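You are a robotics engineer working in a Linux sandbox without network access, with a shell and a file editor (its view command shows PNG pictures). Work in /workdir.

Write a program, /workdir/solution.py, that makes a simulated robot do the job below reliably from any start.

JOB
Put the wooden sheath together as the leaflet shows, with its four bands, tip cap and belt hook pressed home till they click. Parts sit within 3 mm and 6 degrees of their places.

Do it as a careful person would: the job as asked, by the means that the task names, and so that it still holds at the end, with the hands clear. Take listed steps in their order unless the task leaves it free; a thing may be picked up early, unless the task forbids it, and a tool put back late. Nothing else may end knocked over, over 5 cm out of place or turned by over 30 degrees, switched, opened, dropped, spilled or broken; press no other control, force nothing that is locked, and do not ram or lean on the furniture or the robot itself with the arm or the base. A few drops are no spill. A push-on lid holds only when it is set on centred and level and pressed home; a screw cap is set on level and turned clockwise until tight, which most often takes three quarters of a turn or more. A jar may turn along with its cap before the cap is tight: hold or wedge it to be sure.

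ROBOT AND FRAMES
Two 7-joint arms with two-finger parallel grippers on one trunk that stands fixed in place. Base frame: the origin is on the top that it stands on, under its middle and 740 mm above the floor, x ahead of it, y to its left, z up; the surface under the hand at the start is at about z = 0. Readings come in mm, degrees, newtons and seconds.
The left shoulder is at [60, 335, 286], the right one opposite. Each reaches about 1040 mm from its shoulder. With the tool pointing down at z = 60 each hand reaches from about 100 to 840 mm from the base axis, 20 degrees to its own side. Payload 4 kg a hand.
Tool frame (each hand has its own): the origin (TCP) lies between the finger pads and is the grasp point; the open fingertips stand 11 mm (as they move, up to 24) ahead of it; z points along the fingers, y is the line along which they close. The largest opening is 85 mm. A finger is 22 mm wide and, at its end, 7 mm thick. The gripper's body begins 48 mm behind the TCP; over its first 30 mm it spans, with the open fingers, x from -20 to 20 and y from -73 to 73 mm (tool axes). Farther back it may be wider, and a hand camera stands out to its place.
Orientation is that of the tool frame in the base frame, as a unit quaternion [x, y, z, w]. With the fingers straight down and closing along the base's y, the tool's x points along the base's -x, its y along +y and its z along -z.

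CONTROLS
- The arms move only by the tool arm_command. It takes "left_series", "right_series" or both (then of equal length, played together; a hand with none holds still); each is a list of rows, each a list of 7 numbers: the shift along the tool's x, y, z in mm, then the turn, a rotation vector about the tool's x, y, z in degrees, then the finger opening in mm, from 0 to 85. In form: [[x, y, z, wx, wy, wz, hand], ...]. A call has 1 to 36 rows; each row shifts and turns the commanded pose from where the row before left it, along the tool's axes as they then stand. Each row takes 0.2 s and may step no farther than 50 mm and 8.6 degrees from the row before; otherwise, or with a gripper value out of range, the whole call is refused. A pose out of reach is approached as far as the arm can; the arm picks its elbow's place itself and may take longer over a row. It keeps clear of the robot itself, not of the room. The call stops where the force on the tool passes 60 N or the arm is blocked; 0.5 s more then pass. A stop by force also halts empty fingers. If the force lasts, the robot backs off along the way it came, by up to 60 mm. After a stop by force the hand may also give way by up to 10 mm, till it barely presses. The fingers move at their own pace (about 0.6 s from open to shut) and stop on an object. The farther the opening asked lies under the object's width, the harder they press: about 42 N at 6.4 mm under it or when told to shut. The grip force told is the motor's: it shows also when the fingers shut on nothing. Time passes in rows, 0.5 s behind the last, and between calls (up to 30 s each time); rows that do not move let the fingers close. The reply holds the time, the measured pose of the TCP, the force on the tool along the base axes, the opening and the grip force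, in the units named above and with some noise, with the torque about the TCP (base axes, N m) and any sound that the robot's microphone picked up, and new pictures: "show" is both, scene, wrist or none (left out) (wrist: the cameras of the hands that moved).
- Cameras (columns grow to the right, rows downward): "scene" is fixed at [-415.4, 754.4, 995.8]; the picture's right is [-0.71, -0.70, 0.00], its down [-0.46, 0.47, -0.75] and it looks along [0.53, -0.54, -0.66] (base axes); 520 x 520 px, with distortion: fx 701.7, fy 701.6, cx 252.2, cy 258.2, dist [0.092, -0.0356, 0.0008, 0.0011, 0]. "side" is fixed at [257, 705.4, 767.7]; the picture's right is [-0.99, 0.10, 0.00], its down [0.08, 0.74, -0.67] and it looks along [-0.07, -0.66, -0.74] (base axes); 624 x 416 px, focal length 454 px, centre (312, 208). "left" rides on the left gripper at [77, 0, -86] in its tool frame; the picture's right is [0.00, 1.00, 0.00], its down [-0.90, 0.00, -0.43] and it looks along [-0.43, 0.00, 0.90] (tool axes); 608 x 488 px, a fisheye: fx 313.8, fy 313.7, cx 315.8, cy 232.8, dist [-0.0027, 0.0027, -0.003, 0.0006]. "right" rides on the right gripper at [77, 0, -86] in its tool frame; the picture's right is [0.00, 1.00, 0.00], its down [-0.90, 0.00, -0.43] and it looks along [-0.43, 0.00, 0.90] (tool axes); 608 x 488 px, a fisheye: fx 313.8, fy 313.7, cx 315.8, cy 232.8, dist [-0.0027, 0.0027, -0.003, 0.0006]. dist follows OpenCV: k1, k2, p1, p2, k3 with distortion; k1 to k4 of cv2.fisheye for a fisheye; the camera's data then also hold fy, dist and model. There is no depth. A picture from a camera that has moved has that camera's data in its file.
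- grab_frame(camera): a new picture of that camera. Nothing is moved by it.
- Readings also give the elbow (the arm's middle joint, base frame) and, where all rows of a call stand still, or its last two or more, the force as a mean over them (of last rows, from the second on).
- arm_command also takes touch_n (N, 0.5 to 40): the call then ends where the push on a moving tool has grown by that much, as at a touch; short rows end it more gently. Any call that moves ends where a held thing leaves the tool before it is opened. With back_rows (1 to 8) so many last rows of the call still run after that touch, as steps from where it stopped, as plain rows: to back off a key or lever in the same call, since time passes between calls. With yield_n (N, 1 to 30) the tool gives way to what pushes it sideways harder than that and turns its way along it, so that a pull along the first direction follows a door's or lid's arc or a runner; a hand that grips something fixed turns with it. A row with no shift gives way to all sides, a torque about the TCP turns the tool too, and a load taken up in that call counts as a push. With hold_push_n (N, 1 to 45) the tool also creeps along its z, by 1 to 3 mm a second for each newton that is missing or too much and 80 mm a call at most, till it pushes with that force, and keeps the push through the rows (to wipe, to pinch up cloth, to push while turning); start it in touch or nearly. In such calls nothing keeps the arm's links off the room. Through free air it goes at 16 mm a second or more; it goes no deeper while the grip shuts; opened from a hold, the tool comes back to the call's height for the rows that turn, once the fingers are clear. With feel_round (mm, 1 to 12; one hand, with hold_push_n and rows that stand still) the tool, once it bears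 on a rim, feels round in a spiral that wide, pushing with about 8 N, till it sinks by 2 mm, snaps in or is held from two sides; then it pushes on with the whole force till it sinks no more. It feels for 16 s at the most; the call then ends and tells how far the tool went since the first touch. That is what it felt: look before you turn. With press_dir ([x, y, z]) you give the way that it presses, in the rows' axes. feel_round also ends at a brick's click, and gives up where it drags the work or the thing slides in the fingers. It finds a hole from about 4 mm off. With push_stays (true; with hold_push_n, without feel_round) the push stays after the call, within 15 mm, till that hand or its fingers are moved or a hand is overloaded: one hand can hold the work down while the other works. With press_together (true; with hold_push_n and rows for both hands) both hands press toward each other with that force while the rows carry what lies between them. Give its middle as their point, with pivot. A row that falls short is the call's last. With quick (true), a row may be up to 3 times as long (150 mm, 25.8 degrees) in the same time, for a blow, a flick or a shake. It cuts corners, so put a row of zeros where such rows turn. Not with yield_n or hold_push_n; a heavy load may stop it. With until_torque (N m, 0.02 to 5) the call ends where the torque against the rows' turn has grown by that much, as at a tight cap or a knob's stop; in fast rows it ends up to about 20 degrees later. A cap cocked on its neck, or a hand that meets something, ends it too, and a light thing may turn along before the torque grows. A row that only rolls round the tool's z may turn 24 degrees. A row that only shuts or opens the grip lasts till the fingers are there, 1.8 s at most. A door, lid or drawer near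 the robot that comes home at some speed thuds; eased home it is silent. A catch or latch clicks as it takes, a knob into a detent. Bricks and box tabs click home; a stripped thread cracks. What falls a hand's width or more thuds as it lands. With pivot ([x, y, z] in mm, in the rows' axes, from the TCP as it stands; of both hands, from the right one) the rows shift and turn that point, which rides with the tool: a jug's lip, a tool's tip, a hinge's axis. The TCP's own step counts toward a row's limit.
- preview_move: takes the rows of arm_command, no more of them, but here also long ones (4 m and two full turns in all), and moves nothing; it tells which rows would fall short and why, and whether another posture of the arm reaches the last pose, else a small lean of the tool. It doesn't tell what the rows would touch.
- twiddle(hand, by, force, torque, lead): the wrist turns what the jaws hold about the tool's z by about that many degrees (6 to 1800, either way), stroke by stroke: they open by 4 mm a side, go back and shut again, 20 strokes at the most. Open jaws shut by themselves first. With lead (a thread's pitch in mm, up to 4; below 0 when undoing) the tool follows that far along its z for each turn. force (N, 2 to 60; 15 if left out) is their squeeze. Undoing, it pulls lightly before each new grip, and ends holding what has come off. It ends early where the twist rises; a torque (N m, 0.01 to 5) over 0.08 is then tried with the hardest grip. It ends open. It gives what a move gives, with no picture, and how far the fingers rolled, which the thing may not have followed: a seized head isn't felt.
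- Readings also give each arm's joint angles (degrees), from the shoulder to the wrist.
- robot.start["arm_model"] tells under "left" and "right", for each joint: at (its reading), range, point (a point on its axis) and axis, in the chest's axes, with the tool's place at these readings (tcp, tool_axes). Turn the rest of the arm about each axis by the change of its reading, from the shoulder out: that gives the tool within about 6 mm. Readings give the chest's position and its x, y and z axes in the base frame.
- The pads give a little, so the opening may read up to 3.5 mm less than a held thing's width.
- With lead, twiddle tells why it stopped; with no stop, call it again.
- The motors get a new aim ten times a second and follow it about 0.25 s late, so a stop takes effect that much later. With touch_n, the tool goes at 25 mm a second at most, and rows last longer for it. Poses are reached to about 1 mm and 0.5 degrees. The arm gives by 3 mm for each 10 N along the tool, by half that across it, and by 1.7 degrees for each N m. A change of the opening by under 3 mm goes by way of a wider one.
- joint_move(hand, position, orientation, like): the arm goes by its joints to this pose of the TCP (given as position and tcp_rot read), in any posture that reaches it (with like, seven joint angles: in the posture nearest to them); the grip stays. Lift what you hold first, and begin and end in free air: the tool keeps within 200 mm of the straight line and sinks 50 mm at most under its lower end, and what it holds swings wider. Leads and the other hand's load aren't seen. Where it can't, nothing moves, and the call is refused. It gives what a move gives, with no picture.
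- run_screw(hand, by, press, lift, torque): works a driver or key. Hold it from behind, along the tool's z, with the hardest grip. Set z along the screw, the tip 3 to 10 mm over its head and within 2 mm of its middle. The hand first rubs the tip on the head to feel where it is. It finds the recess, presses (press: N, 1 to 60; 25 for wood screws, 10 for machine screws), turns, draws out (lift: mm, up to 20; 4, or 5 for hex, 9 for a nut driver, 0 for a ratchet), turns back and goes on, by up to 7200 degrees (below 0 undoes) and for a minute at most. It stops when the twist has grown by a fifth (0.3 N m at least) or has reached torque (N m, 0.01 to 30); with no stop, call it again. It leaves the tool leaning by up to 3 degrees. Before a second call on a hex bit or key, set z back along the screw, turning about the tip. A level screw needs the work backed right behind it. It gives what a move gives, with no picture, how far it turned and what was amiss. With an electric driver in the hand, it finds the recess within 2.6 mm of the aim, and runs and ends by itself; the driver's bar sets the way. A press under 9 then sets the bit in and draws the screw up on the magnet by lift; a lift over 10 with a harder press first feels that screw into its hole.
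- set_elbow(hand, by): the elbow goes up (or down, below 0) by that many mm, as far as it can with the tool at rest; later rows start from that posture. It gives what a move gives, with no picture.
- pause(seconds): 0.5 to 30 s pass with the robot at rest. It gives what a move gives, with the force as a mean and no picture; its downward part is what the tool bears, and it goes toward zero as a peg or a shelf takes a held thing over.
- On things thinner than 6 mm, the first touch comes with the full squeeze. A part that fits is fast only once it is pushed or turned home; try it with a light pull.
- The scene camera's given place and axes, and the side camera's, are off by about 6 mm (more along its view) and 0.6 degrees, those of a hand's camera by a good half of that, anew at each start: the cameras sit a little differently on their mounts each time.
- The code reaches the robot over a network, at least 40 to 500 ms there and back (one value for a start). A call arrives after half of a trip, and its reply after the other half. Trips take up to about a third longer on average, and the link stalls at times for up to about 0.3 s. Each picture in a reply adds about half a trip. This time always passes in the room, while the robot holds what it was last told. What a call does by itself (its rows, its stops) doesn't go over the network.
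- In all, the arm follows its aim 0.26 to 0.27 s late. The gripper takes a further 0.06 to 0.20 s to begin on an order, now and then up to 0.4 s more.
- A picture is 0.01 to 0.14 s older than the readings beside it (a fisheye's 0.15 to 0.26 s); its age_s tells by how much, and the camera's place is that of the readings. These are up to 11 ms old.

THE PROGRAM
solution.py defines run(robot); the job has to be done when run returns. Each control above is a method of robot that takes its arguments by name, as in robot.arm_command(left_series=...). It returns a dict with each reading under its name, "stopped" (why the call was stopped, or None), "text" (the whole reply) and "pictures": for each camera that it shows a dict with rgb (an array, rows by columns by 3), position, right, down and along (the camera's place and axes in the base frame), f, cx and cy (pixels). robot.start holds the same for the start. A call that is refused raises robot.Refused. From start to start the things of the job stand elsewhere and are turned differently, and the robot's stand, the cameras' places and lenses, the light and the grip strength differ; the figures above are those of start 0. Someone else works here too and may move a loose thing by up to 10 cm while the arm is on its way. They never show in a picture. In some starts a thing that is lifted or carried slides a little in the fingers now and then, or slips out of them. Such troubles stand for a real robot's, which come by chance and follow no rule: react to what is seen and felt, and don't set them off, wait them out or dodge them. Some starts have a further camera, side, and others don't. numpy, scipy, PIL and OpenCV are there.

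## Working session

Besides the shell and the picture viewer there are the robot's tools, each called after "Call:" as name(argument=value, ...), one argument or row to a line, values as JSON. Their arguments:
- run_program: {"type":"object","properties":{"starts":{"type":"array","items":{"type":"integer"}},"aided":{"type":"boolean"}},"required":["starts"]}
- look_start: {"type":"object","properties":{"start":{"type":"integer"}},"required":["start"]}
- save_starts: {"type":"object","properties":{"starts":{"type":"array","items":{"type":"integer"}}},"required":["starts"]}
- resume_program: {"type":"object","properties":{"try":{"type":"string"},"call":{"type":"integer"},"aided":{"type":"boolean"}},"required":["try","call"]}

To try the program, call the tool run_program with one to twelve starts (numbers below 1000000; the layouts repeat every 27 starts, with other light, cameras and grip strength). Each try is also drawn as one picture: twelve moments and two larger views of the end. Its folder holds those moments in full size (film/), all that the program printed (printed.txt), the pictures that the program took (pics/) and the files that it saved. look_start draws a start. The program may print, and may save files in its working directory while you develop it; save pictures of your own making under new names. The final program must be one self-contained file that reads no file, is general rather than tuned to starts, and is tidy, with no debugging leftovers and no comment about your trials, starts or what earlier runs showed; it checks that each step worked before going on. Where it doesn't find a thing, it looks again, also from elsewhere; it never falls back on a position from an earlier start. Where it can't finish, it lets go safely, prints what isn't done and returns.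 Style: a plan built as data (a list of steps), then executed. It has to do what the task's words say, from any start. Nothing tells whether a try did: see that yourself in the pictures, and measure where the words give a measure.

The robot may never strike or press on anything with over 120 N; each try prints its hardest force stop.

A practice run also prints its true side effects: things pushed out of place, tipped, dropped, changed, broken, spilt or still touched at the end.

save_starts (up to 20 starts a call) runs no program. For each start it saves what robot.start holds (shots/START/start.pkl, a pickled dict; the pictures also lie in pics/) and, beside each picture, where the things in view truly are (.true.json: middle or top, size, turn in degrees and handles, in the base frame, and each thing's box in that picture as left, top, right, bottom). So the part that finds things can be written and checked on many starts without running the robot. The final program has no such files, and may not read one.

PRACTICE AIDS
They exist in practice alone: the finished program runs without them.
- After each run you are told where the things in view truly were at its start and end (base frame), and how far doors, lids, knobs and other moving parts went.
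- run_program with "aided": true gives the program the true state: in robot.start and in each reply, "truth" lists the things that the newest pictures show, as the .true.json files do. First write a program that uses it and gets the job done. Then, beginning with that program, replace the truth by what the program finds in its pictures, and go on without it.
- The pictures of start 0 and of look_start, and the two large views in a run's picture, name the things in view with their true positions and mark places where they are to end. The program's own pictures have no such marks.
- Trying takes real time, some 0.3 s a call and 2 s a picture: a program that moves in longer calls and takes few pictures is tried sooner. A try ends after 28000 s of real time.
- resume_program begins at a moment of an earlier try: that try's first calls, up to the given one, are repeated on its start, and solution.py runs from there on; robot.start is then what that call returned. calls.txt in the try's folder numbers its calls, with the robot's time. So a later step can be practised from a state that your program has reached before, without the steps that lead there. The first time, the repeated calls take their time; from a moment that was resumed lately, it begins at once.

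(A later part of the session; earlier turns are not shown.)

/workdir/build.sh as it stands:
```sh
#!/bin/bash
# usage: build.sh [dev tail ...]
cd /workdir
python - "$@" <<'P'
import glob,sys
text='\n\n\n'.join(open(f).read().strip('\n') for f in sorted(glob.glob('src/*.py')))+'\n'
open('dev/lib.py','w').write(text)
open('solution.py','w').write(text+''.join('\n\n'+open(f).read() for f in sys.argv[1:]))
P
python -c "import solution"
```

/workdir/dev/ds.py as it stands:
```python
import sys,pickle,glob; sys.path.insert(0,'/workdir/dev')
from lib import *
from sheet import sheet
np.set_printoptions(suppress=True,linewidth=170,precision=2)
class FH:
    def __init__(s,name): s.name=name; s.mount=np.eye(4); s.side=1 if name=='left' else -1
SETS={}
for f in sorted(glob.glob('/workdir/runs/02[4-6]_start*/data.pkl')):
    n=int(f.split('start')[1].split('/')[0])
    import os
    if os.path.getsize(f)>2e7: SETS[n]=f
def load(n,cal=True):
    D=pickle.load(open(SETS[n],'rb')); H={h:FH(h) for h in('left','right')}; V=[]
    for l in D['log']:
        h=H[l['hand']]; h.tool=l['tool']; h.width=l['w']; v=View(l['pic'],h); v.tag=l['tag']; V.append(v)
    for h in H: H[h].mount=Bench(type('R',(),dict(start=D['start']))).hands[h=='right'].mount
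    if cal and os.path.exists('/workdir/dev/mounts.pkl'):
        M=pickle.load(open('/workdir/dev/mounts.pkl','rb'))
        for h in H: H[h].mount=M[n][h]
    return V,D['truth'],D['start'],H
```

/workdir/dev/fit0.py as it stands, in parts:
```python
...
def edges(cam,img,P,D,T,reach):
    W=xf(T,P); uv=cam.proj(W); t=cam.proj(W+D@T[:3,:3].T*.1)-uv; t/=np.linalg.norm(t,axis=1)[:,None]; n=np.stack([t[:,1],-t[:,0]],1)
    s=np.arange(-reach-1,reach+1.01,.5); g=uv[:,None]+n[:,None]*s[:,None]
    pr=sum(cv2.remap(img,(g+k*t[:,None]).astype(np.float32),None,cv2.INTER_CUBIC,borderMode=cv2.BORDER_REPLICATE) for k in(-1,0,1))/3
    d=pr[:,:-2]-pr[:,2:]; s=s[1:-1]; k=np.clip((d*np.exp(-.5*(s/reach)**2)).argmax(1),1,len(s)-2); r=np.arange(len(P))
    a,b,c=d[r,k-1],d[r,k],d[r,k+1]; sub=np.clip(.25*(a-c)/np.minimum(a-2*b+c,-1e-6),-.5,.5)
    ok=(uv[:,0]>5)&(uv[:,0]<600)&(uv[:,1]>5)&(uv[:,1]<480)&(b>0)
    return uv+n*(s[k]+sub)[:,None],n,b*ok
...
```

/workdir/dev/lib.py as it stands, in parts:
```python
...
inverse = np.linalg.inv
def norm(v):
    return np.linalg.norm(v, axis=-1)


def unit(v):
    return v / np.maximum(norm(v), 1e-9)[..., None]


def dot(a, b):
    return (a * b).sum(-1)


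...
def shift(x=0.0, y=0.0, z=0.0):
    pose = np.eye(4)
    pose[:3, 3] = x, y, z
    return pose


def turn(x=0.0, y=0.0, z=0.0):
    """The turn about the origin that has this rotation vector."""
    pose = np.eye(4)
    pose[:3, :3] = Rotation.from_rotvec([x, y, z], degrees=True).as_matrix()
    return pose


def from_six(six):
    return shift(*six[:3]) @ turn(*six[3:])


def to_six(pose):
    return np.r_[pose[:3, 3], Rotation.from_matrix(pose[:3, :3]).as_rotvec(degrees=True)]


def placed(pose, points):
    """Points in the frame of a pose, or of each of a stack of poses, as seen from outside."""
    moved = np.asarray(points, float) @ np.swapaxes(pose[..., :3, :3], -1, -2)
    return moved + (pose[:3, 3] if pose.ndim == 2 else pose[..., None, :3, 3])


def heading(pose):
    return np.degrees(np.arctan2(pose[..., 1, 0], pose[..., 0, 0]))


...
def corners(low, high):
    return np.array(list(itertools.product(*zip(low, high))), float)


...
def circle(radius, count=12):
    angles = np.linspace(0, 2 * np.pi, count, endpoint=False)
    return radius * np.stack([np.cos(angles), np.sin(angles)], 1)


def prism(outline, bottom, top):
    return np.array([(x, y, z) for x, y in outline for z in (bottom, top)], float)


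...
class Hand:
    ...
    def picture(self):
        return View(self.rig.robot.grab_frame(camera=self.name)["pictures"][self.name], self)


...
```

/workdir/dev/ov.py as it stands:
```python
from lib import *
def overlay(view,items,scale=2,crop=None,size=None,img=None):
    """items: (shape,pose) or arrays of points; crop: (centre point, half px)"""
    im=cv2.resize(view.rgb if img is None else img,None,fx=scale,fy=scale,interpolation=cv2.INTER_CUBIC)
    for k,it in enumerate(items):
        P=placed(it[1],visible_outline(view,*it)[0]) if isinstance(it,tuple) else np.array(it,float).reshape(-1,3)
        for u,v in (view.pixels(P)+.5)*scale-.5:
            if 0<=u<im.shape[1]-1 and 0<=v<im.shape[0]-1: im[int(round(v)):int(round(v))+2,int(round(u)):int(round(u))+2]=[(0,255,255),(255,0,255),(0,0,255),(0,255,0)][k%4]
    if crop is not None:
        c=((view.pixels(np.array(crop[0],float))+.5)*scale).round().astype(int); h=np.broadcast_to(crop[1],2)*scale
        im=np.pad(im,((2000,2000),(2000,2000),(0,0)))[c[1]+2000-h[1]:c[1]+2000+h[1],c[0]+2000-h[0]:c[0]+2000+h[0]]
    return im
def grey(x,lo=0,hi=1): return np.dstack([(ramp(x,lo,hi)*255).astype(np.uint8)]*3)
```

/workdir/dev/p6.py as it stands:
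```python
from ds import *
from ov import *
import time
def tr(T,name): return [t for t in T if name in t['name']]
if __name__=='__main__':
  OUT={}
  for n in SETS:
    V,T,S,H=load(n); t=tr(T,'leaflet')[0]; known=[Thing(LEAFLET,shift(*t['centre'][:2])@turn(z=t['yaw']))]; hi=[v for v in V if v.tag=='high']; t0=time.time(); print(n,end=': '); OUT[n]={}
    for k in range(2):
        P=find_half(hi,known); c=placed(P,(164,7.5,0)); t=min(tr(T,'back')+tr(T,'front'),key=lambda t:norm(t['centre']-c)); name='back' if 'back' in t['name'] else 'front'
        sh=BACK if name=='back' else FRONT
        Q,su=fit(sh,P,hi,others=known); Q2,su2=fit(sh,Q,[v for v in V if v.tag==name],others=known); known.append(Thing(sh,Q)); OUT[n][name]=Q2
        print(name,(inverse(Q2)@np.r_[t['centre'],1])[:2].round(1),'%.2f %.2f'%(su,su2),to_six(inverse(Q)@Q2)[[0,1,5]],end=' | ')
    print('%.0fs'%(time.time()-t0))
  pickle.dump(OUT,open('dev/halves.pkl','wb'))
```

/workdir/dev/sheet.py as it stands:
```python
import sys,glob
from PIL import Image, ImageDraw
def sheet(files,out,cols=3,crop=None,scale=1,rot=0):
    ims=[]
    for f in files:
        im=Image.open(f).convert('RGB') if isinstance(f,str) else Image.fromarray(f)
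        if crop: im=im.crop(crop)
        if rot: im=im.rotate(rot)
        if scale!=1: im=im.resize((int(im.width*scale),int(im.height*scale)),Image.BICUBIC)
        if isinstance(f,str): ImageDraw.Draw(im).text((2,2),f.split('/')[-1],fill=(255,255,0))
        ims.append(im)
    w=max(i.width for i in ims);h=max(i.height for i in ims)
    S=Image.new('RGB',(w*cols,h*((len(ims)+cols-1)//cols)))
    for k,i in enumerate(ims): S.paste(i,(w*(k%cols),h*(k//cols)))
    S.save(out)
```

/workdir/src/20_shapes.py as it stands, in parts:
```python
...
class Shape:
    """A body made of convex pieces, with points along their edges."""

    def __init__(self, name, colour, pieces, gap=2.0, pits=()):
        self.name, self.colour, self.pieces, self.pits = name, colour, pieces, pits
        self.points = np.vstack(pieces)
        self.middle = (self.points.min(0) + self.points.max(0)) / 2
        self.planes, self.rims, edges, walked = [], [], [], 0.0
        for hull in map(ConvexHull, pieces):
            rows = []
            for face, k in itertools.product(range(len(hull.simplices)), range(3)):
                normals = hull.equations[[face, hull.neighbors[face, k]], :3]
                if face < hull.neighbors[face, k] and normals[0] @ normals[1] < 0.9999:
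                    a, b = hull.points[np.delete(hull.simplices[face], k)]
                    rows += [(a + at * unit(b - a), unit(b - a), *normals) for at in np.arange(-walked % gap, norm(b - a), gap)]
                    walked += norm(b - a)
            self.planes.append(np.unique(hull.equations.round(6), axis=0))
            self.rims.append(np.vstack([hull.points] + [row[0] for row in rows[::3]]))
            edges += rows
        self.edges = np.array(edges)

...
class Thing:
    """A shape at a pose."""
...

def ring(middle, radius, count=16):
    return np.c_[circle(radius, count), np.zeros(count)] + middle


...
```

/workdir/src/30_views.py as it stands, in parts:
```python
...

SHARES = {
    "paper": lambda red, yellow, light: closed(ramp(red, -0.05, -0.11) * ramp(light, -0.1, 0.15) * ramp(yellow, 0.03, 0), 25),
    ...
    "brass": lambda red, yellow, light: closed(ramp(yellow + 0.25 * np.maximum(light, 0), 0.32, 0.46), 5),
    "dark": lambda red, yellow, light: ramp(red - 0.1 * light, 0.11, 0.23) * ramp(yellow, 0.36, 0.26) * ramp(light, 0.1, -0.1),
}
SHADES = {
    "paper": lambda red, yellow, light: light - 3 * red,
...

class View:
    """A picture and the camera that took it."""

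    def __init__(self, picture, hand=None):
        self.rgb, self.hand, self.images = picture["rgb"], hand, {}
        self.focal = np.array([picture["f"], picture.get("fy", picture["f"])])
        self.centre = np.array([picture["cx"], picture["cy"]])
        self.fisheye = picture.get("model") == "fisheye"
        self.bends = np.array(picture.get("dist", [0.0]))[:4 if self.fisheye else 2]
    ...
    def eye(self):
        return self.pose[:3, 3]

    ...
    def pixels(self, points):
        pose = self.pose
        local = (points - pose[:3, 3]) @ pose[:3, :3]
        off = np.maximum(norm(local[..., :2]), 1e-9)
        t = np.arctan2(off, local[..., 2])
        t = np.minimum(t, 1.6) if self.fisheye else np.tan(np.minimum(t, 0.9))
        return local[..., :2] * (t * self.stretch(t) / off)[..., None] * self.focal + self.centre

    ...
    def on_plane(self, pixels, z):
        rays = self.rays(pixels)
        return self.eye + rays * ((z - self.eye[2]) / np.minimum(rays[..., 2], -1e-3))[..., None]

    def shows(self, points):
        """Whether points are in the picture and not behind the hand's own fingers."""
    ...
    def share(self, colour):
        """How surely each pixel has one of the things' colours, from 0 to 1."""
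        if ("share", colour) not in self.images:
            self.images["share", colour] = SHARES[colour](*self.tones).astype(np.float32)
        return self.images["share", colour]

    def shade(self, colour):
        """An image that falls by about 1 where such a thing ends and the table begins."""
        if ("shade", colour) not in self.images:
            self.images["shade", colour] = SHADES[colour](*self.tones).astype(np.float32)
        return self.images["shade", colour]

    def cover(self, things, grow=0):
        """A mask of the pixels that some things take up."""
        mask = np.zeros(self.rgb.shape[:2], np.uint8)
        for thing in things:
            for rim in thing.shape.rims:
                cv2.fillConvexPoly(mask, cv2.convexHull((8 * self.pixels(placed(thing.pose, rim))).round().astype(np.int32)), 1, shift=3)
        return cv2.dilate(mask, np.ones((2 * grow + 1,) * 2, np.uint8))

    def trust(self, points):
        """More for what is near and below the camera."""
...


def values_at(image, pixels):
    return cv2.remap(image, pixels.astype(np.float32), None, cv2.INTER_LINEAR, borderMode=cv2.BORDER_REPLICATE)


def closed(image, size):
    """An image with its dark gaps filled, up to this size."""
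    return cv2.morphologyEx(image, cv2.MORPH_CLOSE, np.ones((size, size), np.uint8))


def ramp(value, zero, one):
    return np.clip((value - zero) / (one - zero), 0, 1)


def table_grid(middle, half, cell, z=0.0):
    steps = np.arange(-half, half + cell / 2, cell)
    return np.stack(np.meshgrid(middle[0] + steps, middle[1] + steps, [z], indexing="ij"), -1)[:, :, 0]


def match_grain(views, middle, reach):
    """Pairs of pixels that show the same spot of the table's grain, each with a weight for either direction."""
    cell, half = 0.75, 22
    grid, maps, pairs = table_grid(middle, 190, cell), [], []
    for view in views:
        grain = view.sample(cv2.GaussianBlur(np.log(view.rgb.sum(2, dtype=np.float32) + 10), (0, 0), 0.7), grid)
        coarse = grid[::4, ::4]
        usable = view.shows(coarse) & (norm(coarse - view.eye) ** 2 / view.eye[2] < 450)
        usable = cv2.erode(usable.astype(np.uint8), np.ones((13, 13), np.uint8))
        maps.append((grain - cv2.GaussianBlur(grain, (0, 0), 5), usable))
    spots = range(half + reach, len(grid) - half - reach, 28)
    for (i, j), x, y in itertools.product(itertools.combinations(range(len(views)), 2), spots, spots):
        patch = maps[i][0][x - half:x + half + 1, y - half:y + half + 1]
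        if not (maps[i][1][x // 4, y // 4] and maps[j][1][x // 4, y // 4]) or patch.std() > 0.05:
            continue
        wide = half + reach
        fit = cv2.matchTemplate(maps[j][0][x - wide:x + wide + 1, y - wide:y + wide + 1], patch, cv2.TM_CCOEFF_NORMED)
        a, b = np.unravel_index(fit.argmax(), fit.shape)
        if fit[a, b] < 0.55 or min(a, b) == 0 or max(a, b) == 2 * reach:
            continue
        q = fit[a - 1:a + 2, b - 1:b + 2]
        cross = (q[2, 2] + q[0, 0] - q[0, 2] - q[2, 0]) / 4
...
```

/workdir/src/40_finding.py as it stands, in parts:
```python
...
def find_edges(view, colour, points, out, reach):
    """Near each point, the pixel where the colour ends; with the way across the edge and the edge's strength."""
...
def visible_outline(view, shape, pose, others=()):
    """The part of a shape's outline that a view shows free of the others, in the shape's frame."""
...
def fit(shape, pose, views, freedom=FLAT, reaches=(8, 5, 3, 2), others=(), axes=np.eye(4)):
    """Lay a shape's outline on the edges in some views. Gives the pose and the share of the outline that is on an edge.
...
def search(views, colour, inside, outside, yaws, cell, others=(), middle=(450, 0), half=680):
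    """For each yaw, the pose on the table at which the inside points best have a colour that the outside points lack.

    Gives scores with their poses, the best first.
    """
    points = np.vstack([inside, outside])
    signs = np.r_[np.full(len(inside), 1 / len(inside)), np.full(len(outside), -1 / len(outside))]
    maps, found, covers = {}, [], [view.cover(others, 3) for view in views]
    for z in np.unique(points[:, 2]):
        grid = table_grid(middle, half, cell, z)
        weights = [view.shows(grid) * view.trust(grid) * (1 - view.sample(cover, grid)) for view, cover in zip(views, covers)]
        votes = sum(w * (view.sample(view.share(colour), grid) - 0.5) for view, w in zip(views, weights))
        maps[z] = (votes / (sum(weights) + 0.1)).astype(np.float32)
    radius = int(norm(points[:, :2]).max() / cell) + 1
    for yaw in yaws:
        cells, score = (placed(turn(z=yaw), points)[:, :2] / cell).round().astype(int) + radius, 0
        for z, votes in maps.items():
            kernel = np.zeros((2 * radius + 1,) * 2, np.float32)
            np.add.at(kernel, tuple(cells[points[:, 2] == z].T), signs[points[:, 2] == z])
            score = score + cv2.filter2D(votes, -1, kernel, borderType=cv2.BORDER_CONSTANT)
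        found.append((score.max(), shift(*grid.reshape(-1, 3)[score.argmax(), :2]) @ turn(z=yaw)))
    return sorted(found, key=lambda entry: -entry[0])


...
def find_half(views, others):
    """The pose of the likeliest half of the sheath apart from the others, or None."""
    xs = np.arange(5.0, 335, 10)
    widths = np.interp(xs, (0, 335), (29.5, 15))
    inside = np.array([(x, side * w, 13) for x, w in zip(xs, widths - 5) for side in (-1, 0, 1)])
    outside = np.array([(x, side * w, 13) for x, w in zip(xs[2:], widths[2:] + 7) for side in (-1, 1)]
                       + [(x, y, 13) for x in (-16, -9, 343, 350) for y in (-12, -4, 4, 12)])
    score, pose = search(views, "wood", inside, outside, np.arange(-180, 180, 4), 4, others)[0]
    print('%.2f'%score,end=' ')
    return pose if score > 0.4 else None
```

View /workdir/pics/a.png

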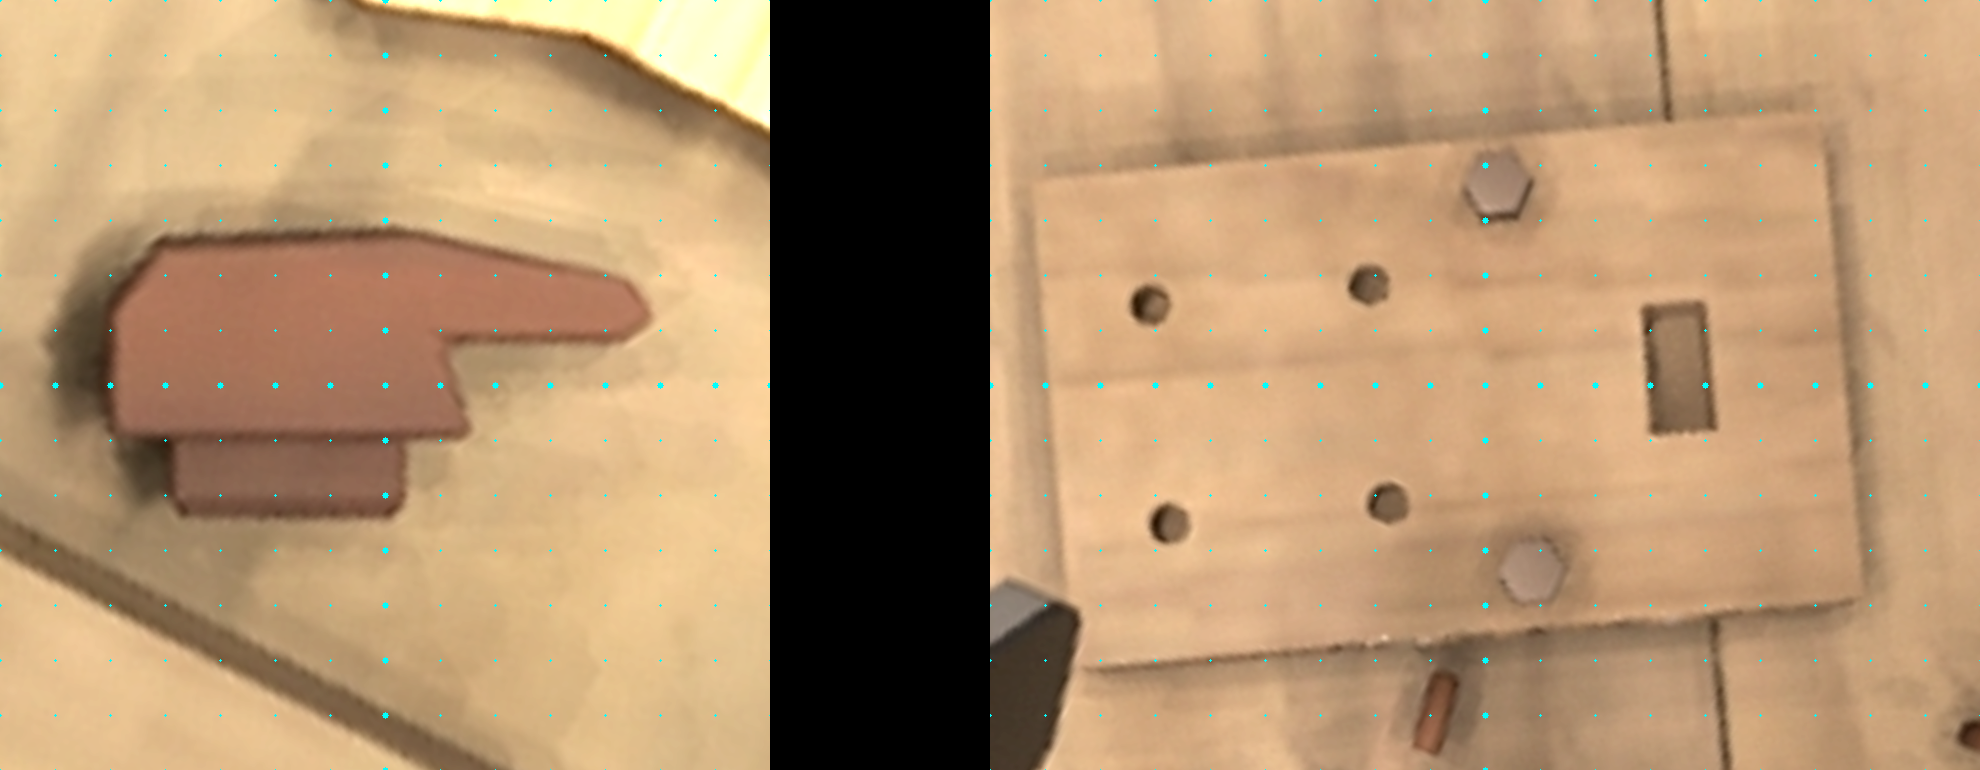

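```bash
cd /workdir && python - <<'P'
s=open('/workdir/src/20_shapes.py').read()
s=s.replace("def __init__(self, name, colour, pieces, gap=2.0, pits=()):\n        self.name, self.colour, self.pieces, self.pits = name, colour, pieces, pits\n",
"def __init__(self, name, colour, pieces, gap=2.0, pits=(), rests=(np.eye(4),), twins=(np.eye(4),)):\n        self.name, self.colour, self.pieces, self.pits, self.twins = name, colour, pieces, pits, twins\n")
s=s.replace('''        self.planes, self.rims''','''        self.rests = [shift(z=-placed(rest, self.points - self.middle)[:, 2].min()) @ rest @ shift(*-self.middle) for rest in rests]
        self.planes, self.rims''')
s=s.replace('''    """A body made of convex pieces, with points along their edges."""''','''    """A body made of convex pieces, with points along their edges.

    Pits are the rims of its holes, rests the ways it can lie, twins the turns that leave it looking the same.
    """''')
s=s[:s.index('def ring(')]+'''def round_pit(x, y, z, radius):
    return np.c_[circle(radius, 16), np.zeros(16)] + (x, y, z)


def square_pit(x, y, z, half_x, half_y):
    steps = np.linspace(-0.75, 0.75, 6)
    rim = [(t, -1) for t in steps] + [(1, t) for t in steps] + [(-t, 1) for t in steps] + [(-1, -t) for t in steps]
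    return np.c_[np.multiply(rim, (half_x, half_y)), np.zeros(len(rim))] + (x, y, z)


def rounded(half_width, half_height, radius):
    """The four corner arcs of a rectangle."""
    angles = np.radians(np.add.outer([0, 90, 180, 270], [0, 30, 60, 90]))
    centres = np.array([(1, 1), (-1, 1), (-1, -1), (1, -1)]) * (half_width - radius, half_height - radius)
    return centres[:, None] + radius * np.stack([np.cos(angles), np.sin(angles)], -1)


def along_x(outline, *xs):
    return np.array([(x, y, z) for y, z in np.reshape(outline, (-1, 2)) for x in xs], float)


def band_pieces(width, height, radius=5.0, wall=1.5, length=15.0):
    outer, inner = rounded(width / 2, height / 2, radius), rounded(width / 2 - wall, height / 2 - wall, radius - wall)
    bends = [np.vstack([outer[k], inner[k, [0, -1]]]) for k in range(4)]
    walls = [np.array([outer[k - 1, -1], inner[k - 1, -1], outer[k, 0], inner[k, 0]]) for k in range(4)]
    return [along_x(outline, -length / 2, length / 2) for outline in bends + walls]


# The sheath's frame: origin in the middle of the mouth's lower edge, x toward the tip, z up.
# Its sections: from x, to x, half width at either end, the front's height at either end.
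SECTIONS = [(0, 70, 29, 28.3, 18.5, 18.5), (70, 135, 27, 26.2, 17.3, 17), (135, 200, 25, 23.7, 15.7, 15.2),
            (200, 260, 22.3, 20.8, 13.9, 13.4), (260, 315, 19.5, 17.5, 12.2, 11.6), (315, 335, 16.3, 13.3, 10.2, 8.8)]
SPUR = [[(0, 20), (-7, 41.5), (-4.5, 44), (12, 34.2), (12, 20)], [(12, 20), (12, 34.2), (29, 28.7), (29, 20)]]
BACK_HEIGHT = 11.0
HOLES = [(35, 20.5), (35, -20.5), (232, 14.8), (232, -14.8)]


def half_pieces(height):
    """A half of the sheath as convex pieces; height turns the front's height into this half's."""
    body = [np.array([(x, side * w, z) for x, w, h in ((x0, w0, h0), (x1, w1, h1)) for side in (-1, 1) for z in (0, height(h))], float)
            for x0, x1, w0, w1, h0, h1 in SECTIONS]
    return body + [prism(outline, 0, height(18.5)) for outline in SPUR]


BACK = Shape("back", "wood", half_pieces(lambda h: BACK_HEIGHT), pits=[round_pit(*hole, BACK_HEIGHT, 3.5) for hole in HOLES])
FRONT = Shape("front", "wood", half_pieces(lambda h: h), pits=[square_pit(35, 0, 18.5, 11.5, 5.5)])

HALF_TURNS = [np.eye(4), turn(x=180), turn(y=180), turn(z=180)]
PEG = Shape("peg", "dark", [prism(circle(3), -8, 8)], 0.8, rests=[np.eye(4), turn(y=90)], twins=HALF_TURNS)
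BANDS = [Shape(f"band {k + 1}", "brass", band_pieces(*size), 1.5, rests=[np.eye(4), turn(y=90), turn(x=90)], twins=HALF_TURNS)
         for k, size in enumerate([(58, 32), (53, 30), (48, 28), (43, 26.5)])]
CAP_SECTIONS = [(0, 18, 12.5), (4, 18, 12.5), (20, 17, 11), (27, 14, 9), (32, 9, 6), (35, 3, 2)]
CAP = Shape("tip cap", "brass", [np.vstack([along_x(rounded(w, h, min(5, 0.8 * h)), x) for x, w, h in CAP_SECTIONS])], 1.2,
            rests=[np.eye(4), turn(y=-90), turn(x=90)], twins=HALF_TURNS[:2])
HOOK_PARTS = [([(-11, 0), (-11, -7), (-10, -8), (10, -8), (11, -7), (11, 0)], 5),
              ([(-16.3, 0), (16, 0), (13.7, 8.3), (9.3, 18.3), (-12, 17.5), (-16.4, 11.5)], 9),
              ([(13.7, 8.3), (29.8, 8.7), (32.6, 11), (30.3, 14), (9.3, 18.3)], 9)]
HOOK = Shape("belt hook", "dark", [prism(side, -half, half)[:, [0, 2, 1]] for side, half in HOOK_PARTS], 1.2,
             rests=[np.eye(4), turn(x=90), turn(x=-90), turn(x=180)])

PLATE = Shape("plate", "wood", [corners((-73, -44, 0), (73, 44, 16))] + [prism(circle(7, 6) + (12, y), 16, 22) for y in (-35, 35)], 4,
              pits=[round_pit(x, y, 16, 3.7) for x in (-53, -13) for y in (-20, 20)] + [square_pit(42, 0, 16, 5.5, 11.7)])
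LEAFLET = Shape("leaflet", "paper", [along_x([(-96, 0), (-94, 0), (45, 265)], -210, 210)], 8)
LEAFLET_SOLIDS = [corners((-220, -104 + 7.05 * i, 0), (220, 106, 13.25 * (i + 1))) for i in range(20)]
'''
open('/workdir/src/20_shapes.py','w').write(s)
s=open('/workdir/src/40_finding.py').read()
s=s.replace("    print('%.2f'%score,end=' ')\n","")
s+='''

def find_plate(views, others):
    """The pose of the plate, which has the table's colour and is known by its holes; None if it is not made out."""
    holes = np.array([rim.mean(0) for rim in PLATE.pits] + [(42, -7, 16), (42, 7, 16)]).round(1)
    around = (holes[:5, None] + np.c_[circle(15, 6), np.zeros(6)]).reshape(-1, 3)
    score, pose = search(views, "pit", holes, around, np.arange(-180, 180, 3), 2.5, others)[0]
    print('%.2f'%score,end=' ')
    return fit(PLATE, pose, views, reaches=(4, 3, 2), others=others)[0] if score > 0.25 else None


def stencil(view, shape, pose):
    """Weights that are positive on a shape's image and negative on a seam round it, and their corner in the picture."""
    body = view.cover([Thing(shape, pose)])
    grown = cv2.dilate(body, np.ones((9, 9), np.uint8))
    x, y, width, height = cv2.boundingRect(grown)
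    body, seam = (mask[y:y + height, x:x + width].astype(np.float32) for mask in (body, grown - body))
    return body / max(body.sum(), 1) - seam / max(seam.sum(), 1), x, y


def likeness(view, shape, pose, reach=0):
    """How well a shape at a pose matches the colours in a view; within reach pixels, the pose is moved to the best match."""
    weights, x, y = stencil(view, shape, pose)
    if not weights.size:
        return 0.0, pose
    share = np.pad(view.share(shape.colour), reach)[y:y + weights.shape[0] + 2 * reach, x:x + weights.shape[1] + 2 * reach]
    _, score, _, spot = cv2.minMaxLoc(cv2.matchTemplate(share, weights, cv2.TM_CCORR))
    middle = placed(pose, shape.middle)
    return score, shift(*view.on_plane(view.pixels(middle) + spot - reach, middle[2]) - middle) @ pose


def recognise(views, shape, near, floors=(0.0,), others=(), radius=15.0):
    """How a shape best lies near a point, going by the first view and checked in the rest: a score and the pose."""
    view, guesses = views[0], []
    reach = int(radius * view.focal[0] / norm(near - view.eye))
    for floor, rest in itertools.product(floors, shape.rests):
        spot = view.on_plane(view.pixels(near), floor + placed(rest, shape.middle)[2])
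        poses = [shift(*spot[:2], floor) @ turn(z=yaw) @ rest for yaw in range(0, 360 if len(shape.twins) < 4 else 180, 15)]
        guesses += sorted((likeness(view, shape, pose, reach) for pose in poses), key=lambda entry: -entry[0])[:2]
    best, results = max(score for score, _ in guesses), []
    for score, pose in guesses:
        if score > best - 0.2:
            pose, support = fit(shape, pose, [view], reaches=(5, 3, 2), others=others)
            seeing = [v for v in views if v.shows(placed(pose, shape.middle[None]))[0]] or [view]
            match = np.average([likeness(v, shape, pose, 1)[0] for v in seeing], weights=[v.trust(near) ** 0.5 for v in seeing])
            results.append(((match + support) / 2, pose))
    return max(results, key=lambda entry: entry[0])
'''
open('/workdir/src/40_finding.py','w').write(s)
s=open('/workdir/src/30_views.py').read()
s=s.replace('''ramp(light, 0.1, -0.1),
''','''ramp(light, 0.1, -0.1),
    "pit": lambda red, yellow, light: ramp(closed(light, 17) - light, 0.15, 0.5),
''')
open('/workdir/src/30_views.py','w').write(s)
P
./build.sh; cat > dev/p7.py <<'P'
from ds import *
from ov import *
from p6 import tr
import time
Hs=pickle.load(open('/workdir/dev/halves.pkl','rb'))
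def shape_of(t):
    n=t['name']
    return PEG if 'peg' in n else CAP if 'cap' in n else HOOK if 'hook' in n else BANDS[{58:0,53:1,48:2,43:3}[int(max(t['size']))]] if 'band' in n else None
def knowns(n,T):
    t=tr(T,'leaflet')[0]; return [Thing(LEAFLET,shift(*t['centre'][:2])@turn(z=t['yaw'])),Thing(BACK,Hs[n]['back']),Thing(FRONT,Hs[n]['front'])]
if __name__=='__main__':
  OUT=[];PL={}
  for n in SETS:
    V,T,S,H=load(n); hi=[v for v in V if v.tag=='high']; K=knowns(n,T); t0=time.time(); print(n,end=': ')
    PL[n]=find_plate(hi,K); print(to_six(inverse(K[2].pose)@PL[n])[[0,1,5]].round() if PL[n] is not None else None,end=' ')
    for t in T:
        sh=shape_of(t)
        if sh is None: continue
        c=np.array(t['centre'],float); W=[v for v in V if v.tag==t['name'] and norm(v.pixels(c)-(315,195))<45]
        if not W: continue
        W=[min(W,key=lambda v:norm(v.pixels(c)-(315,190)))]
        cands=BANDS+[CAP] if sh.colour=='brass' else [PEG,HOOK]
        R=[recognise(W+hi,s,c,(0,11) if s is PEG else (0,),K) for s in cands]; k=cands.index(sh); sc,P=R[k]; e=placed(P,sh.middle)-c
        print('%s%.2f/%.2f%s'%(sh.name[0] if sh is not HOOK else 'h',sc,max(r[0] for j,r in enumerate(R) if j!=k),'' if norm(e)<1.6 else e.round(1)),end=' ')
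        OUT.append((n,sh.name,P,c,sc))
    print('%.0fs'%(time.time()-t0),flush=True)
  pickle.dump(OUT,open('dev/small.pkl','wb')); pickle.dump(PL,open('dev/plates.pkl','wb'))
P
python dev/p7.py
```

```text
0: 0.92 [-151.  -70.   89.] p0.70/0.04 p0.75/0.05 p0.77/0.20 p0.76/0.11[  0.3   0.1 -11. ] b0.70/0.74 b0.67/0.68 b0.64/0.65 b0.64/0.56 t0.66/0.50 h0.65/0.45 20s
1: 0.81 [-139.  -77.   95.] p0.75/0.22 p0.76/0.07 p0.73/0.11 p0.72/0.08 b0.67/0.77 b0.53/0.65[ 1.5 -6.9 11.5] b0.08/0.09[-9.7 -9.9  0. ] b0.52/0.47 t0.64/0.45[-1.7 -0.6  0.5] h0.78/0.46 21s
8: 0.86 [-111.  -64.   92.] p0.63/0.16 p0.74/0.06 p0.79/0.14 b0.52/0.70 b0.51/0.48 b0.57/0.48 b0.54/0.48 t0.49/0.40 h0.62/0.39 p0.71/0.13 21s
10: 0.86 [-169.  -37.   88.] p0.69/0.13 p0.74/0.12 p0.81/0.20 p0.78/0.13 b0.57/0.72 b0.62/0.64 b0.54/0.51 b0.58/0.49 t0.62/0.43 h0.27/0.30[-10.3  12.8   4.2] 20s
11: 0.89 [-107.  -65.   91.] p0.72/0.13 p0.63/0.11 p0.65/0.12 p0.66/0.07 b0.70/0.71 b0.67/0.63 b0.71/0.69 b0.69/0.61 t0.61/0.41 h0.67/0.38 23s
12: 0.87 [-156.  -61.   91.] p0.75/0.20 p0.76/0.12 p0.76/0.11 p0.75/0.11 b0.73/0.75 b0.70/0.66 b0.72/0.68 b0.74/0.65 t0.59/0.40 h0.79/0.49 25s
13: 0.86 [-148.  -55.   89.] p0.66/0.07 p0.69/0.25 p0.71/0.10 p0.66/0.03 b0.72/0.73 b0.68/0.68 b0.68/0.68 b0.65/0.57 t0.64/0.40 h0.64/0.44 24s
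3: 0.89 [-160.  -62.   92.] p0.79/0.06 p0.76/0.09 p0.79/0.08 p0.78/0.07 b0.53/0.64 b0.53/0.59 b0.59/0.60 b0.61/0.55 t0.63/0.42[ 0.4 -2.3  0.5] h0.79/0.37 25s
4: 0.87 [-126.  -60.   92.] p0.73/0.07 p0.76/0.07 p0.77/0.07 b0.64/0.65 b0.64/0.65 b0.59/0.61 b0.64/0.60 t0.65/0.41 h0.76/0.48 p0.73/0.20 24s
5: 0.93 [ -93. -109.   99.] p0.76/0.11[ -0.1   0.2 -11. ] p0.70/0.05 p0.73/0.20 p0.73/0.16 b0.73/0.75 b0.66/0.65 b0.59/0.61 b0.64/0.56 t0.63/0.45 h0.65/0.42 23s
7: 0.88 [-146.  -39.   90.] p0.57/0.15 p0.65/0.09 p0.74/0.11 p0.77/0.09 b0.71/0.74 b0.69/0.72 b0.62/0.62 b0.65/0.57 t0.70/0.57 h0.73/0.45 21s
14: 0.83 [-142.  -92.   91.] p0.75/0.19 p0.76/0.11 p0.73/0.10 p0.70/0.08 b0.54/0.65 b0.52/0.54 b0.50/0.44 b0.62/0.54 t0.59/0.44 h0.67/0.36 26s
15: 0.89 [-161.  -81.   92.] p0.73/0.08 p0.67/0.11 p0.74/0.10 b0.49/0.70 b0.58/0.61 b0.53/0.57 b0.63/0.53 t0.52/0.49[-0.2 -1.8  0.5] h0.76/0.38 p0.72/0.10 27s
18: 0.91 [-105.  -92.   96.] p0.74/0.09 p0.73/0.05 p0.51/0.21 p0.75/0.13 b0.64/0.71 b0.63/0.65 b0.61/0.55 b0.63/0.56 t0.65/0.40 h0.77/0.44 23s
6: 0.80 [-134.  -97.   95.] p0.78/0.09 p0.77/0.07 p0.74/0.13 p0.72/0.13 b0.64/0.72 b0.60/0.62 b0.64/0.59 b0.67/0.56 t0.68/0.36[-1.6 -0.9  0.5] h0.79/0.43 23s
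9: 0.86 [-37. -97.  99.] p0.72/0.14 p0.79/0.10 p0.77/0.15 p0.75/0.10 b0.67/0.74 b0.67/0.66 b0.65/0.64 b0.73/0.62 t0.55/0.56 h0.81/0.48 21s
```

```bash
cd /workdir && python - <<'P'
import sys; sys.path.insert(0,'/workdir/dev')
from ds import *
from ov import *
O=pickle.load(open('dev/small.pkl','rb')); ims=[]
for n in (0,3,8):
    V,T,S,H=load(n)
    for m,name,P,c,sc in O:
        if m==n and name in('band 1','band 3'):
            sh=BANDS[int(name[-1])-1]
            W=sorted([v for v in V if v.shows(c+corners((-20,-20,0),(20,20,1))).all()],key=lambda v:norm(v.eye-c))
            ob=[v for v in W if abs(unit(v.eye-c)@P[:3,0])>.45][:1]
            for v in W[:1]+ob:
                ims+=[overlay(v,[(sh,P)],3,(c,62))]
                if name=='band 1' and v is W[0]: ims+=[overlay(v,[],3,(c,62),img=grey(v.shade('brass'),-.2,1.2))]
sheet(ims,'pics/a.png',5)
P
```

```text
(no output)
```

View /workdir/pics/a.png

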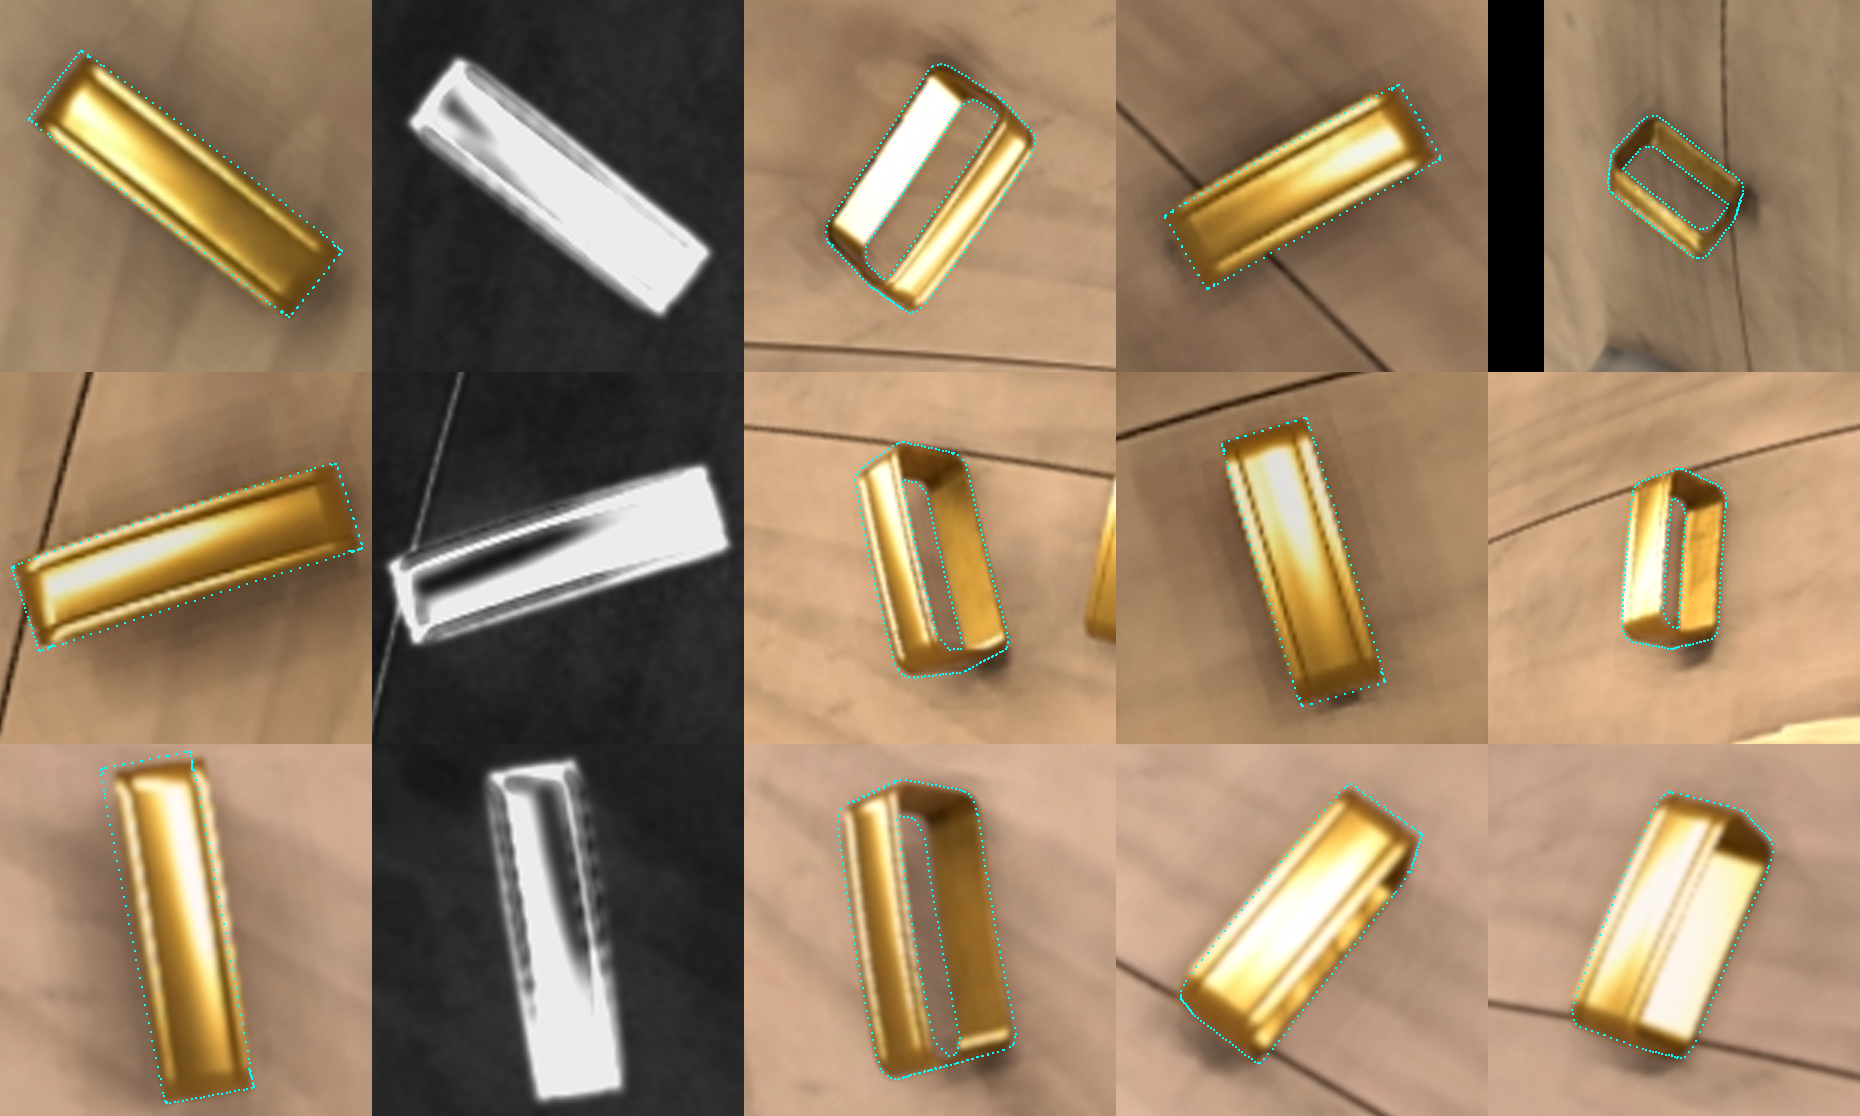

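```bash
cd /workdir && python - <<'P'
s=open('/workdir/src/30_views.py').read()
a=s.index('SHARES = {'); b=s.index('class View')
s=s[:a]+'''def values_at(image, pixels):
    return cv2.remap(image, pixels.astype(np.float32), None, cv2.INTER_LINEAR, borderMode=cv2.BORDER_REPLICATE)


def ramp(value, zero, one):
    return np.clip((value - zero) / (one - zero), 0, 1)


def grown(image, by):
    return cv2.dilate(image, np.ones((2 * by + 1,) * 2, np.uint8))


def closed(image, by):
    """An image with its dark gaps filled."""
    return cv2.morphologyEx(image, cv2.MORPH_CLOSE, np.ones((2 * by + 1,) * 2, np.uint8))


def glint(red, yellow, light):
    """The white highlights on brass."""
    return ramp(red, -0.04, -0.16) * ramp(light, 0.05, 0.25) * grown(ramp(yellow, 0.25, 0.4), 12)


# From a picture's tones: how surely a pixel has a colour, and an image that falls by about 1 where that colour ends.
SHARES = {
    "paper": lambda red, yellow, light: closed(ramp(red, -0.05, -0.11) * ramp(light, -0.1, 0.15) * ramp(yellow, 0.03, 0), 12),
    "wood": lambda red, yellow, light: ramp(yellow + 0.3 * light, 0.08, 0.17) * ramp(yellow, 0.42, 0.3),
    "brass": lambda red, yellow, light: np.minimum(ramp(yellow, 0.2, 0.38) + glint(red, yellow, light), 1),
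    "dark": lambda red, yellow, light: ramp(red - 0.1 * light, 0.11, 0.23) * ramp(yellow, 0.36, 0.26) * ramp(light, 0.1, -0.1),
    "pit": lambda red, yellow, light: ramp(closed(light, 8) - light, 0.15, 0.5),
}
SHADES = {
    "paper": lambda red, yellow, light: light - 3 * red,
    "wood": lambda red, yellow, light: 0.8 * np.exp(light) + 2 * np.minimum(yellow, 0.15),
    "brass": lambda red, yellow, light: np.minimum(np.maximum(1.8 * yellow, 0) + 0.9 * glint(red, yellow, light), 1),
    "dark": lambda red, yellow, light: 1.5 * np.minimum(red, 0.3) - np.exp(light),
}


'''+s[b:]
a=s.rindex('def values_at'); b=s.index('def table_grid')
s=s[:a]+s[b:]
s=s.replace('''        """How surely each pixel has one of the things' colours, from 0 to 1."""\n''','').replace('''        """An image that falls by about 1 where such a thing ends and the table begins."""\n''','')
s=s.replace("def cover(self, things, grow=0):","def cover(self, things):").replace("return cv2.dilate(mask, np.ones((2 * grow + 1,) * 2, np.uint8))","return mask")
open('/workdir/src/30_views.py','w').write(s)
s=open('/workdir/src/40_finding.py').read()
s=s.replace("view.cover(others, 3)","grown(view.cover(others), 3)").replace('''    grown = cv2.dilate(body, np.ones((9, 9), np.uint8))
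    x, y, width, height = cv2.boundingRect(grown)''','''    wider = grown(body, 4)
    x, y, width, height = cv2.boundingRect(wider)''').replace("(body, grown - body)","(body, wider - body)")
s=s.replace("    print('%.2f'%score,end=' ')\n","")
open('/workdir/src/40_finding.py','w').write(s)
P
./build.sh; cat > dev/refine.py <<'P'
from ds import *
from ov import *
def binding(sh,pts):
    """express outline points as blends of model points"""
    X=np.vstack(list(sh.pieces)+list(sh.pits)); I=[];J=[];o=0
    for pc in sh.pieces:
        h=ConvexHull(pc); e=np.unique(np.sort(np.vstack([h.simplices[:,[0,1]],h.simplices[:,[1,2]],h.simplices[:,[0,2]]]),1),axis=0)+o; I+=list(e[:,0]); J+=list(e[:,1]); o+=len(pc)
    I+=list(range(o,len(X))); J+=list(range(o,len(X))); I=np.array(I);J=np.array(J)
    d=X[J]-X[I]; t=np.clip(((pts[:,None]-X[I])*d).sum(-1)/np.maximum((d*d).sum(-1),1e-9),0,1); k=norm(X[I]+t[...,None]*d-pts[:,None]).argmin(1)
    return I[k],J[k],t[np.arange(len(pts)),k][:,None]
def refine(make,p0,sig,insts,rounds=(4,3,2,2),free=(1,1,0,0,0,1)):
    """make(p)->list of (pieces,pits,colour,gap); insts: [k,pose,views,others]"""
    p=np.array(p0,float); free=np.flatnonzero(free); nf=len(free)
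    for reach in rounds:
        shapes=[Shape('x',c,pc,g,pits=pt) for pc,pt,c,g in make(p)]; obs=[]
        for n,(k,P,W,oth) in enumerate(insts):
            for v in W:
                pts,out=visible_outline(v,shapes[k],P,oth)
                if len(pts)<5: continue
                e,a,s=find_edges(v,shapes[k].colour,placed(P,pts),out@P[:3,:3].T,reach); obs.append((n,v,binding(shapes[k],pts),e,a,ramp(s,.03,.25)))
        def poses(x):
            R=[]
            for n,(k,P,W,oth) in enumerate(insts):
                s=np.zeros(6); s[free]=x[n]; c=placed(P,shapes[k].middle); R.append(shift(*c)@from_six(s)@shift(*-c)@P)
            return R
        def res(p,x):
            X=[np.vstack(list(pc)+list(pt)) for pc,pt,_,_ in make(p)]; Ps=poses(x)
            return np.concatenate([dot(v.pixels(placed(Ps[n],X[insts[n][0]][i]*(1-t)+X[insts[n][0]][j]*t))-e,a) for n,v,(i,j,t),e,a,w in obs])
        w=np.concatenate([o[5] for o in obs]); own=np.concatenate([[o[0]]*len(o[5]) for o in obs]); x=np.zeros((len(insts),nf)); r=res(p,x)
        J=np.zeros((len(r),len(p)+x.size))
        for i in range(len(p)): J[:,i]=(res(p+np.eye(len(p))[i]*1e-3,x)-r)*1e3
        for f in range(nf): J[np.arange(len(r)),len(p)+own*nf+f]=(res(p,x+np.eye(nf)[f]*1e-3)-r)*1e3
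        d=np.zeros(J.shape[1]); st=np.r_[1/np.square(np.broadcast_to(sig,len(p))),np.full(x.size,.01)]; off=np.r_[p-p0,np.zeros(x.size)]
        for it in range(6):
            ww=w/(1+((r+J@d)/(.25*reach))**2); d=-np.linalg.solve((J.T*ww)@J+np.diag(st),(J.T*ww)@r+st*off)
        p=p+d[:len(p)]
        for inst,P in zip(insts,poses(d[len(p):].reshape(-1,nf))): inst[1]=P
    print('median |res| %.2f'%np.median(abs((r+J@d)[w>.5])),len(r)); return p
P
cat > dev/r1.py <<'P'
from refine import *
from p7 import knowns
O=pickle.load(open('dev/small.pkl','rb')); D={n:load(n) for n in SETS if n not in(1,10)}
def insts(names,maxd=330):
    R=[]
    for n,name,P,c,sc in O:
        if name in names and n in D and norm(placed(P,{s.name:s for s in BANDS+[CAP,HOOK,PEG]}[name].middle)-c)<3:
            V,T,S,H=D[n]; W=[v for v in V if norm(v.eye-c)<maxd and v.shows(c+corners((-15,-15,0),(15,15,1))).all()]
            R.append([names.index(name),P,W,knowns(n,T),c])
    return R
def go(make,p0,sig,names,**k):
    I=insts(names); J=[i[:4] for i in I]; p=refine(make,p0,sig,J,**k); print(names[0],p)
    m=make(p); e=np.array([placed(inverse(j[1]),i[4])-(np.vstack(m[i[0]][0]).min(0)+np.vstack(m[i[0]][0]).max(0))/2 for i,j in zip(I,J)]); print(' truth in frame',e.mean(0),e.std(0),'pose',np.mean([to_six(turn(z=-heading(j[1]))@j[1])[2:5] for j in J],0)); return p
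if __name__=='__main__':
    go(lambda p:[([pc+(0,0,0) for pc in band_pieces(p[2*k],p[2*k+1],p[8],p[9],p[10])],[],'brass',1.5) for k in range(4)],[58,32,53,30,48,28,43,26.5,5,1.5,15],2,[b.name for b in BANDS],free=(1,1,1,0,0,1))
    xs=(0,3,20,27,32,35)
    go(lambda p:[([np.vstack([along_x(rounded(p[2*i],p[2*i+1],min(p[12],.8*p[2*i+1])),x) for i,x in enumerate(xs[:5]+(p[13],))])],[],'brass',1.2)],[18,12.5,18,12.5,17,11,14,9,9,6,3,2,5,35],1,['tip cap'],free=(1,1,1,1,1,1),rounds=(4,3,3,2,2))
    def hook(p):
        t,h,c=p[:3]; q=p[4:].reshape(-1,2); parts=[([(-t,0),(-t,1-h),(1-t,-h),(t-1,-h),(t,1-h),(t,0)],c),(q[[0,1,2,6,7,8]],p[3]),(q[2:7],p[3])]
        return [([prism(s,-w,w)[:,[0,2,1]] for s,w in parts],[],'dark',1.2)]
    go(hook,[11,8,5,9,-16.3,0,16,0,13.7,8.3,29.8,8.7,32.6,11,30.3,14,9.3,18.3,-12,17.5,-16.4,11.5],[.05,.05,.1]+[.3]*19,['belt hook'],free=(1,1,1,0,0,1))
    go(lambda p:[([prism(circle(p[0]),-p[1],p[1])],[],'dark',.8)],[3,8],1,['peg'],free=(1,1,0,0,0,1))
P
time python dev/r1.py
```

```text
median |res| 0.44 46062
band 1 [56.24 31.01 51.69 29.24 46.64 27.69 41.36 25.38  4.64  0.35 14.75]
 truth in frame [-0.05 -0.03  0.52] [0.41 0.4  0.75] pose [13.98  0.    0.  ]
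median |res| 0.32 4764
tip cap [16.68 12.28 17.35 11.9  17.36 11.69 15.17 11.03 10.31  9.28  4.81  4.53  4.52 34.27]
 truth in frame [0.1  0.16 0.33] [0.29 0.46 1.09] pose [11.29 -0.65 -1.3 ]
median |res| 0.38 8975
belt hook [ 10.98   7.93   4.61   8.8  -16.57  -0.05  16.11   0.06  13.47   8.59  29.7    9.09  33.01  10.72  30.1   13.6    9.79  17.29 -11.52  16.13 -16.85  11.25]
 truth in frame [ 0.19 -0.16  0.56] [0.39 0.33 0.34] pose [ 8.76 -0.   -0.  ]
median |res| 0.37 18225
peg [2.81 6.43]
 truth in frame [-0.05  0.05 -0.01] [0.4  0.38 0.3 ] pose [ 8.44 -2.33  1.86]
real	0m51.455s
user	0m52.010s
sys	0m7.253s
```

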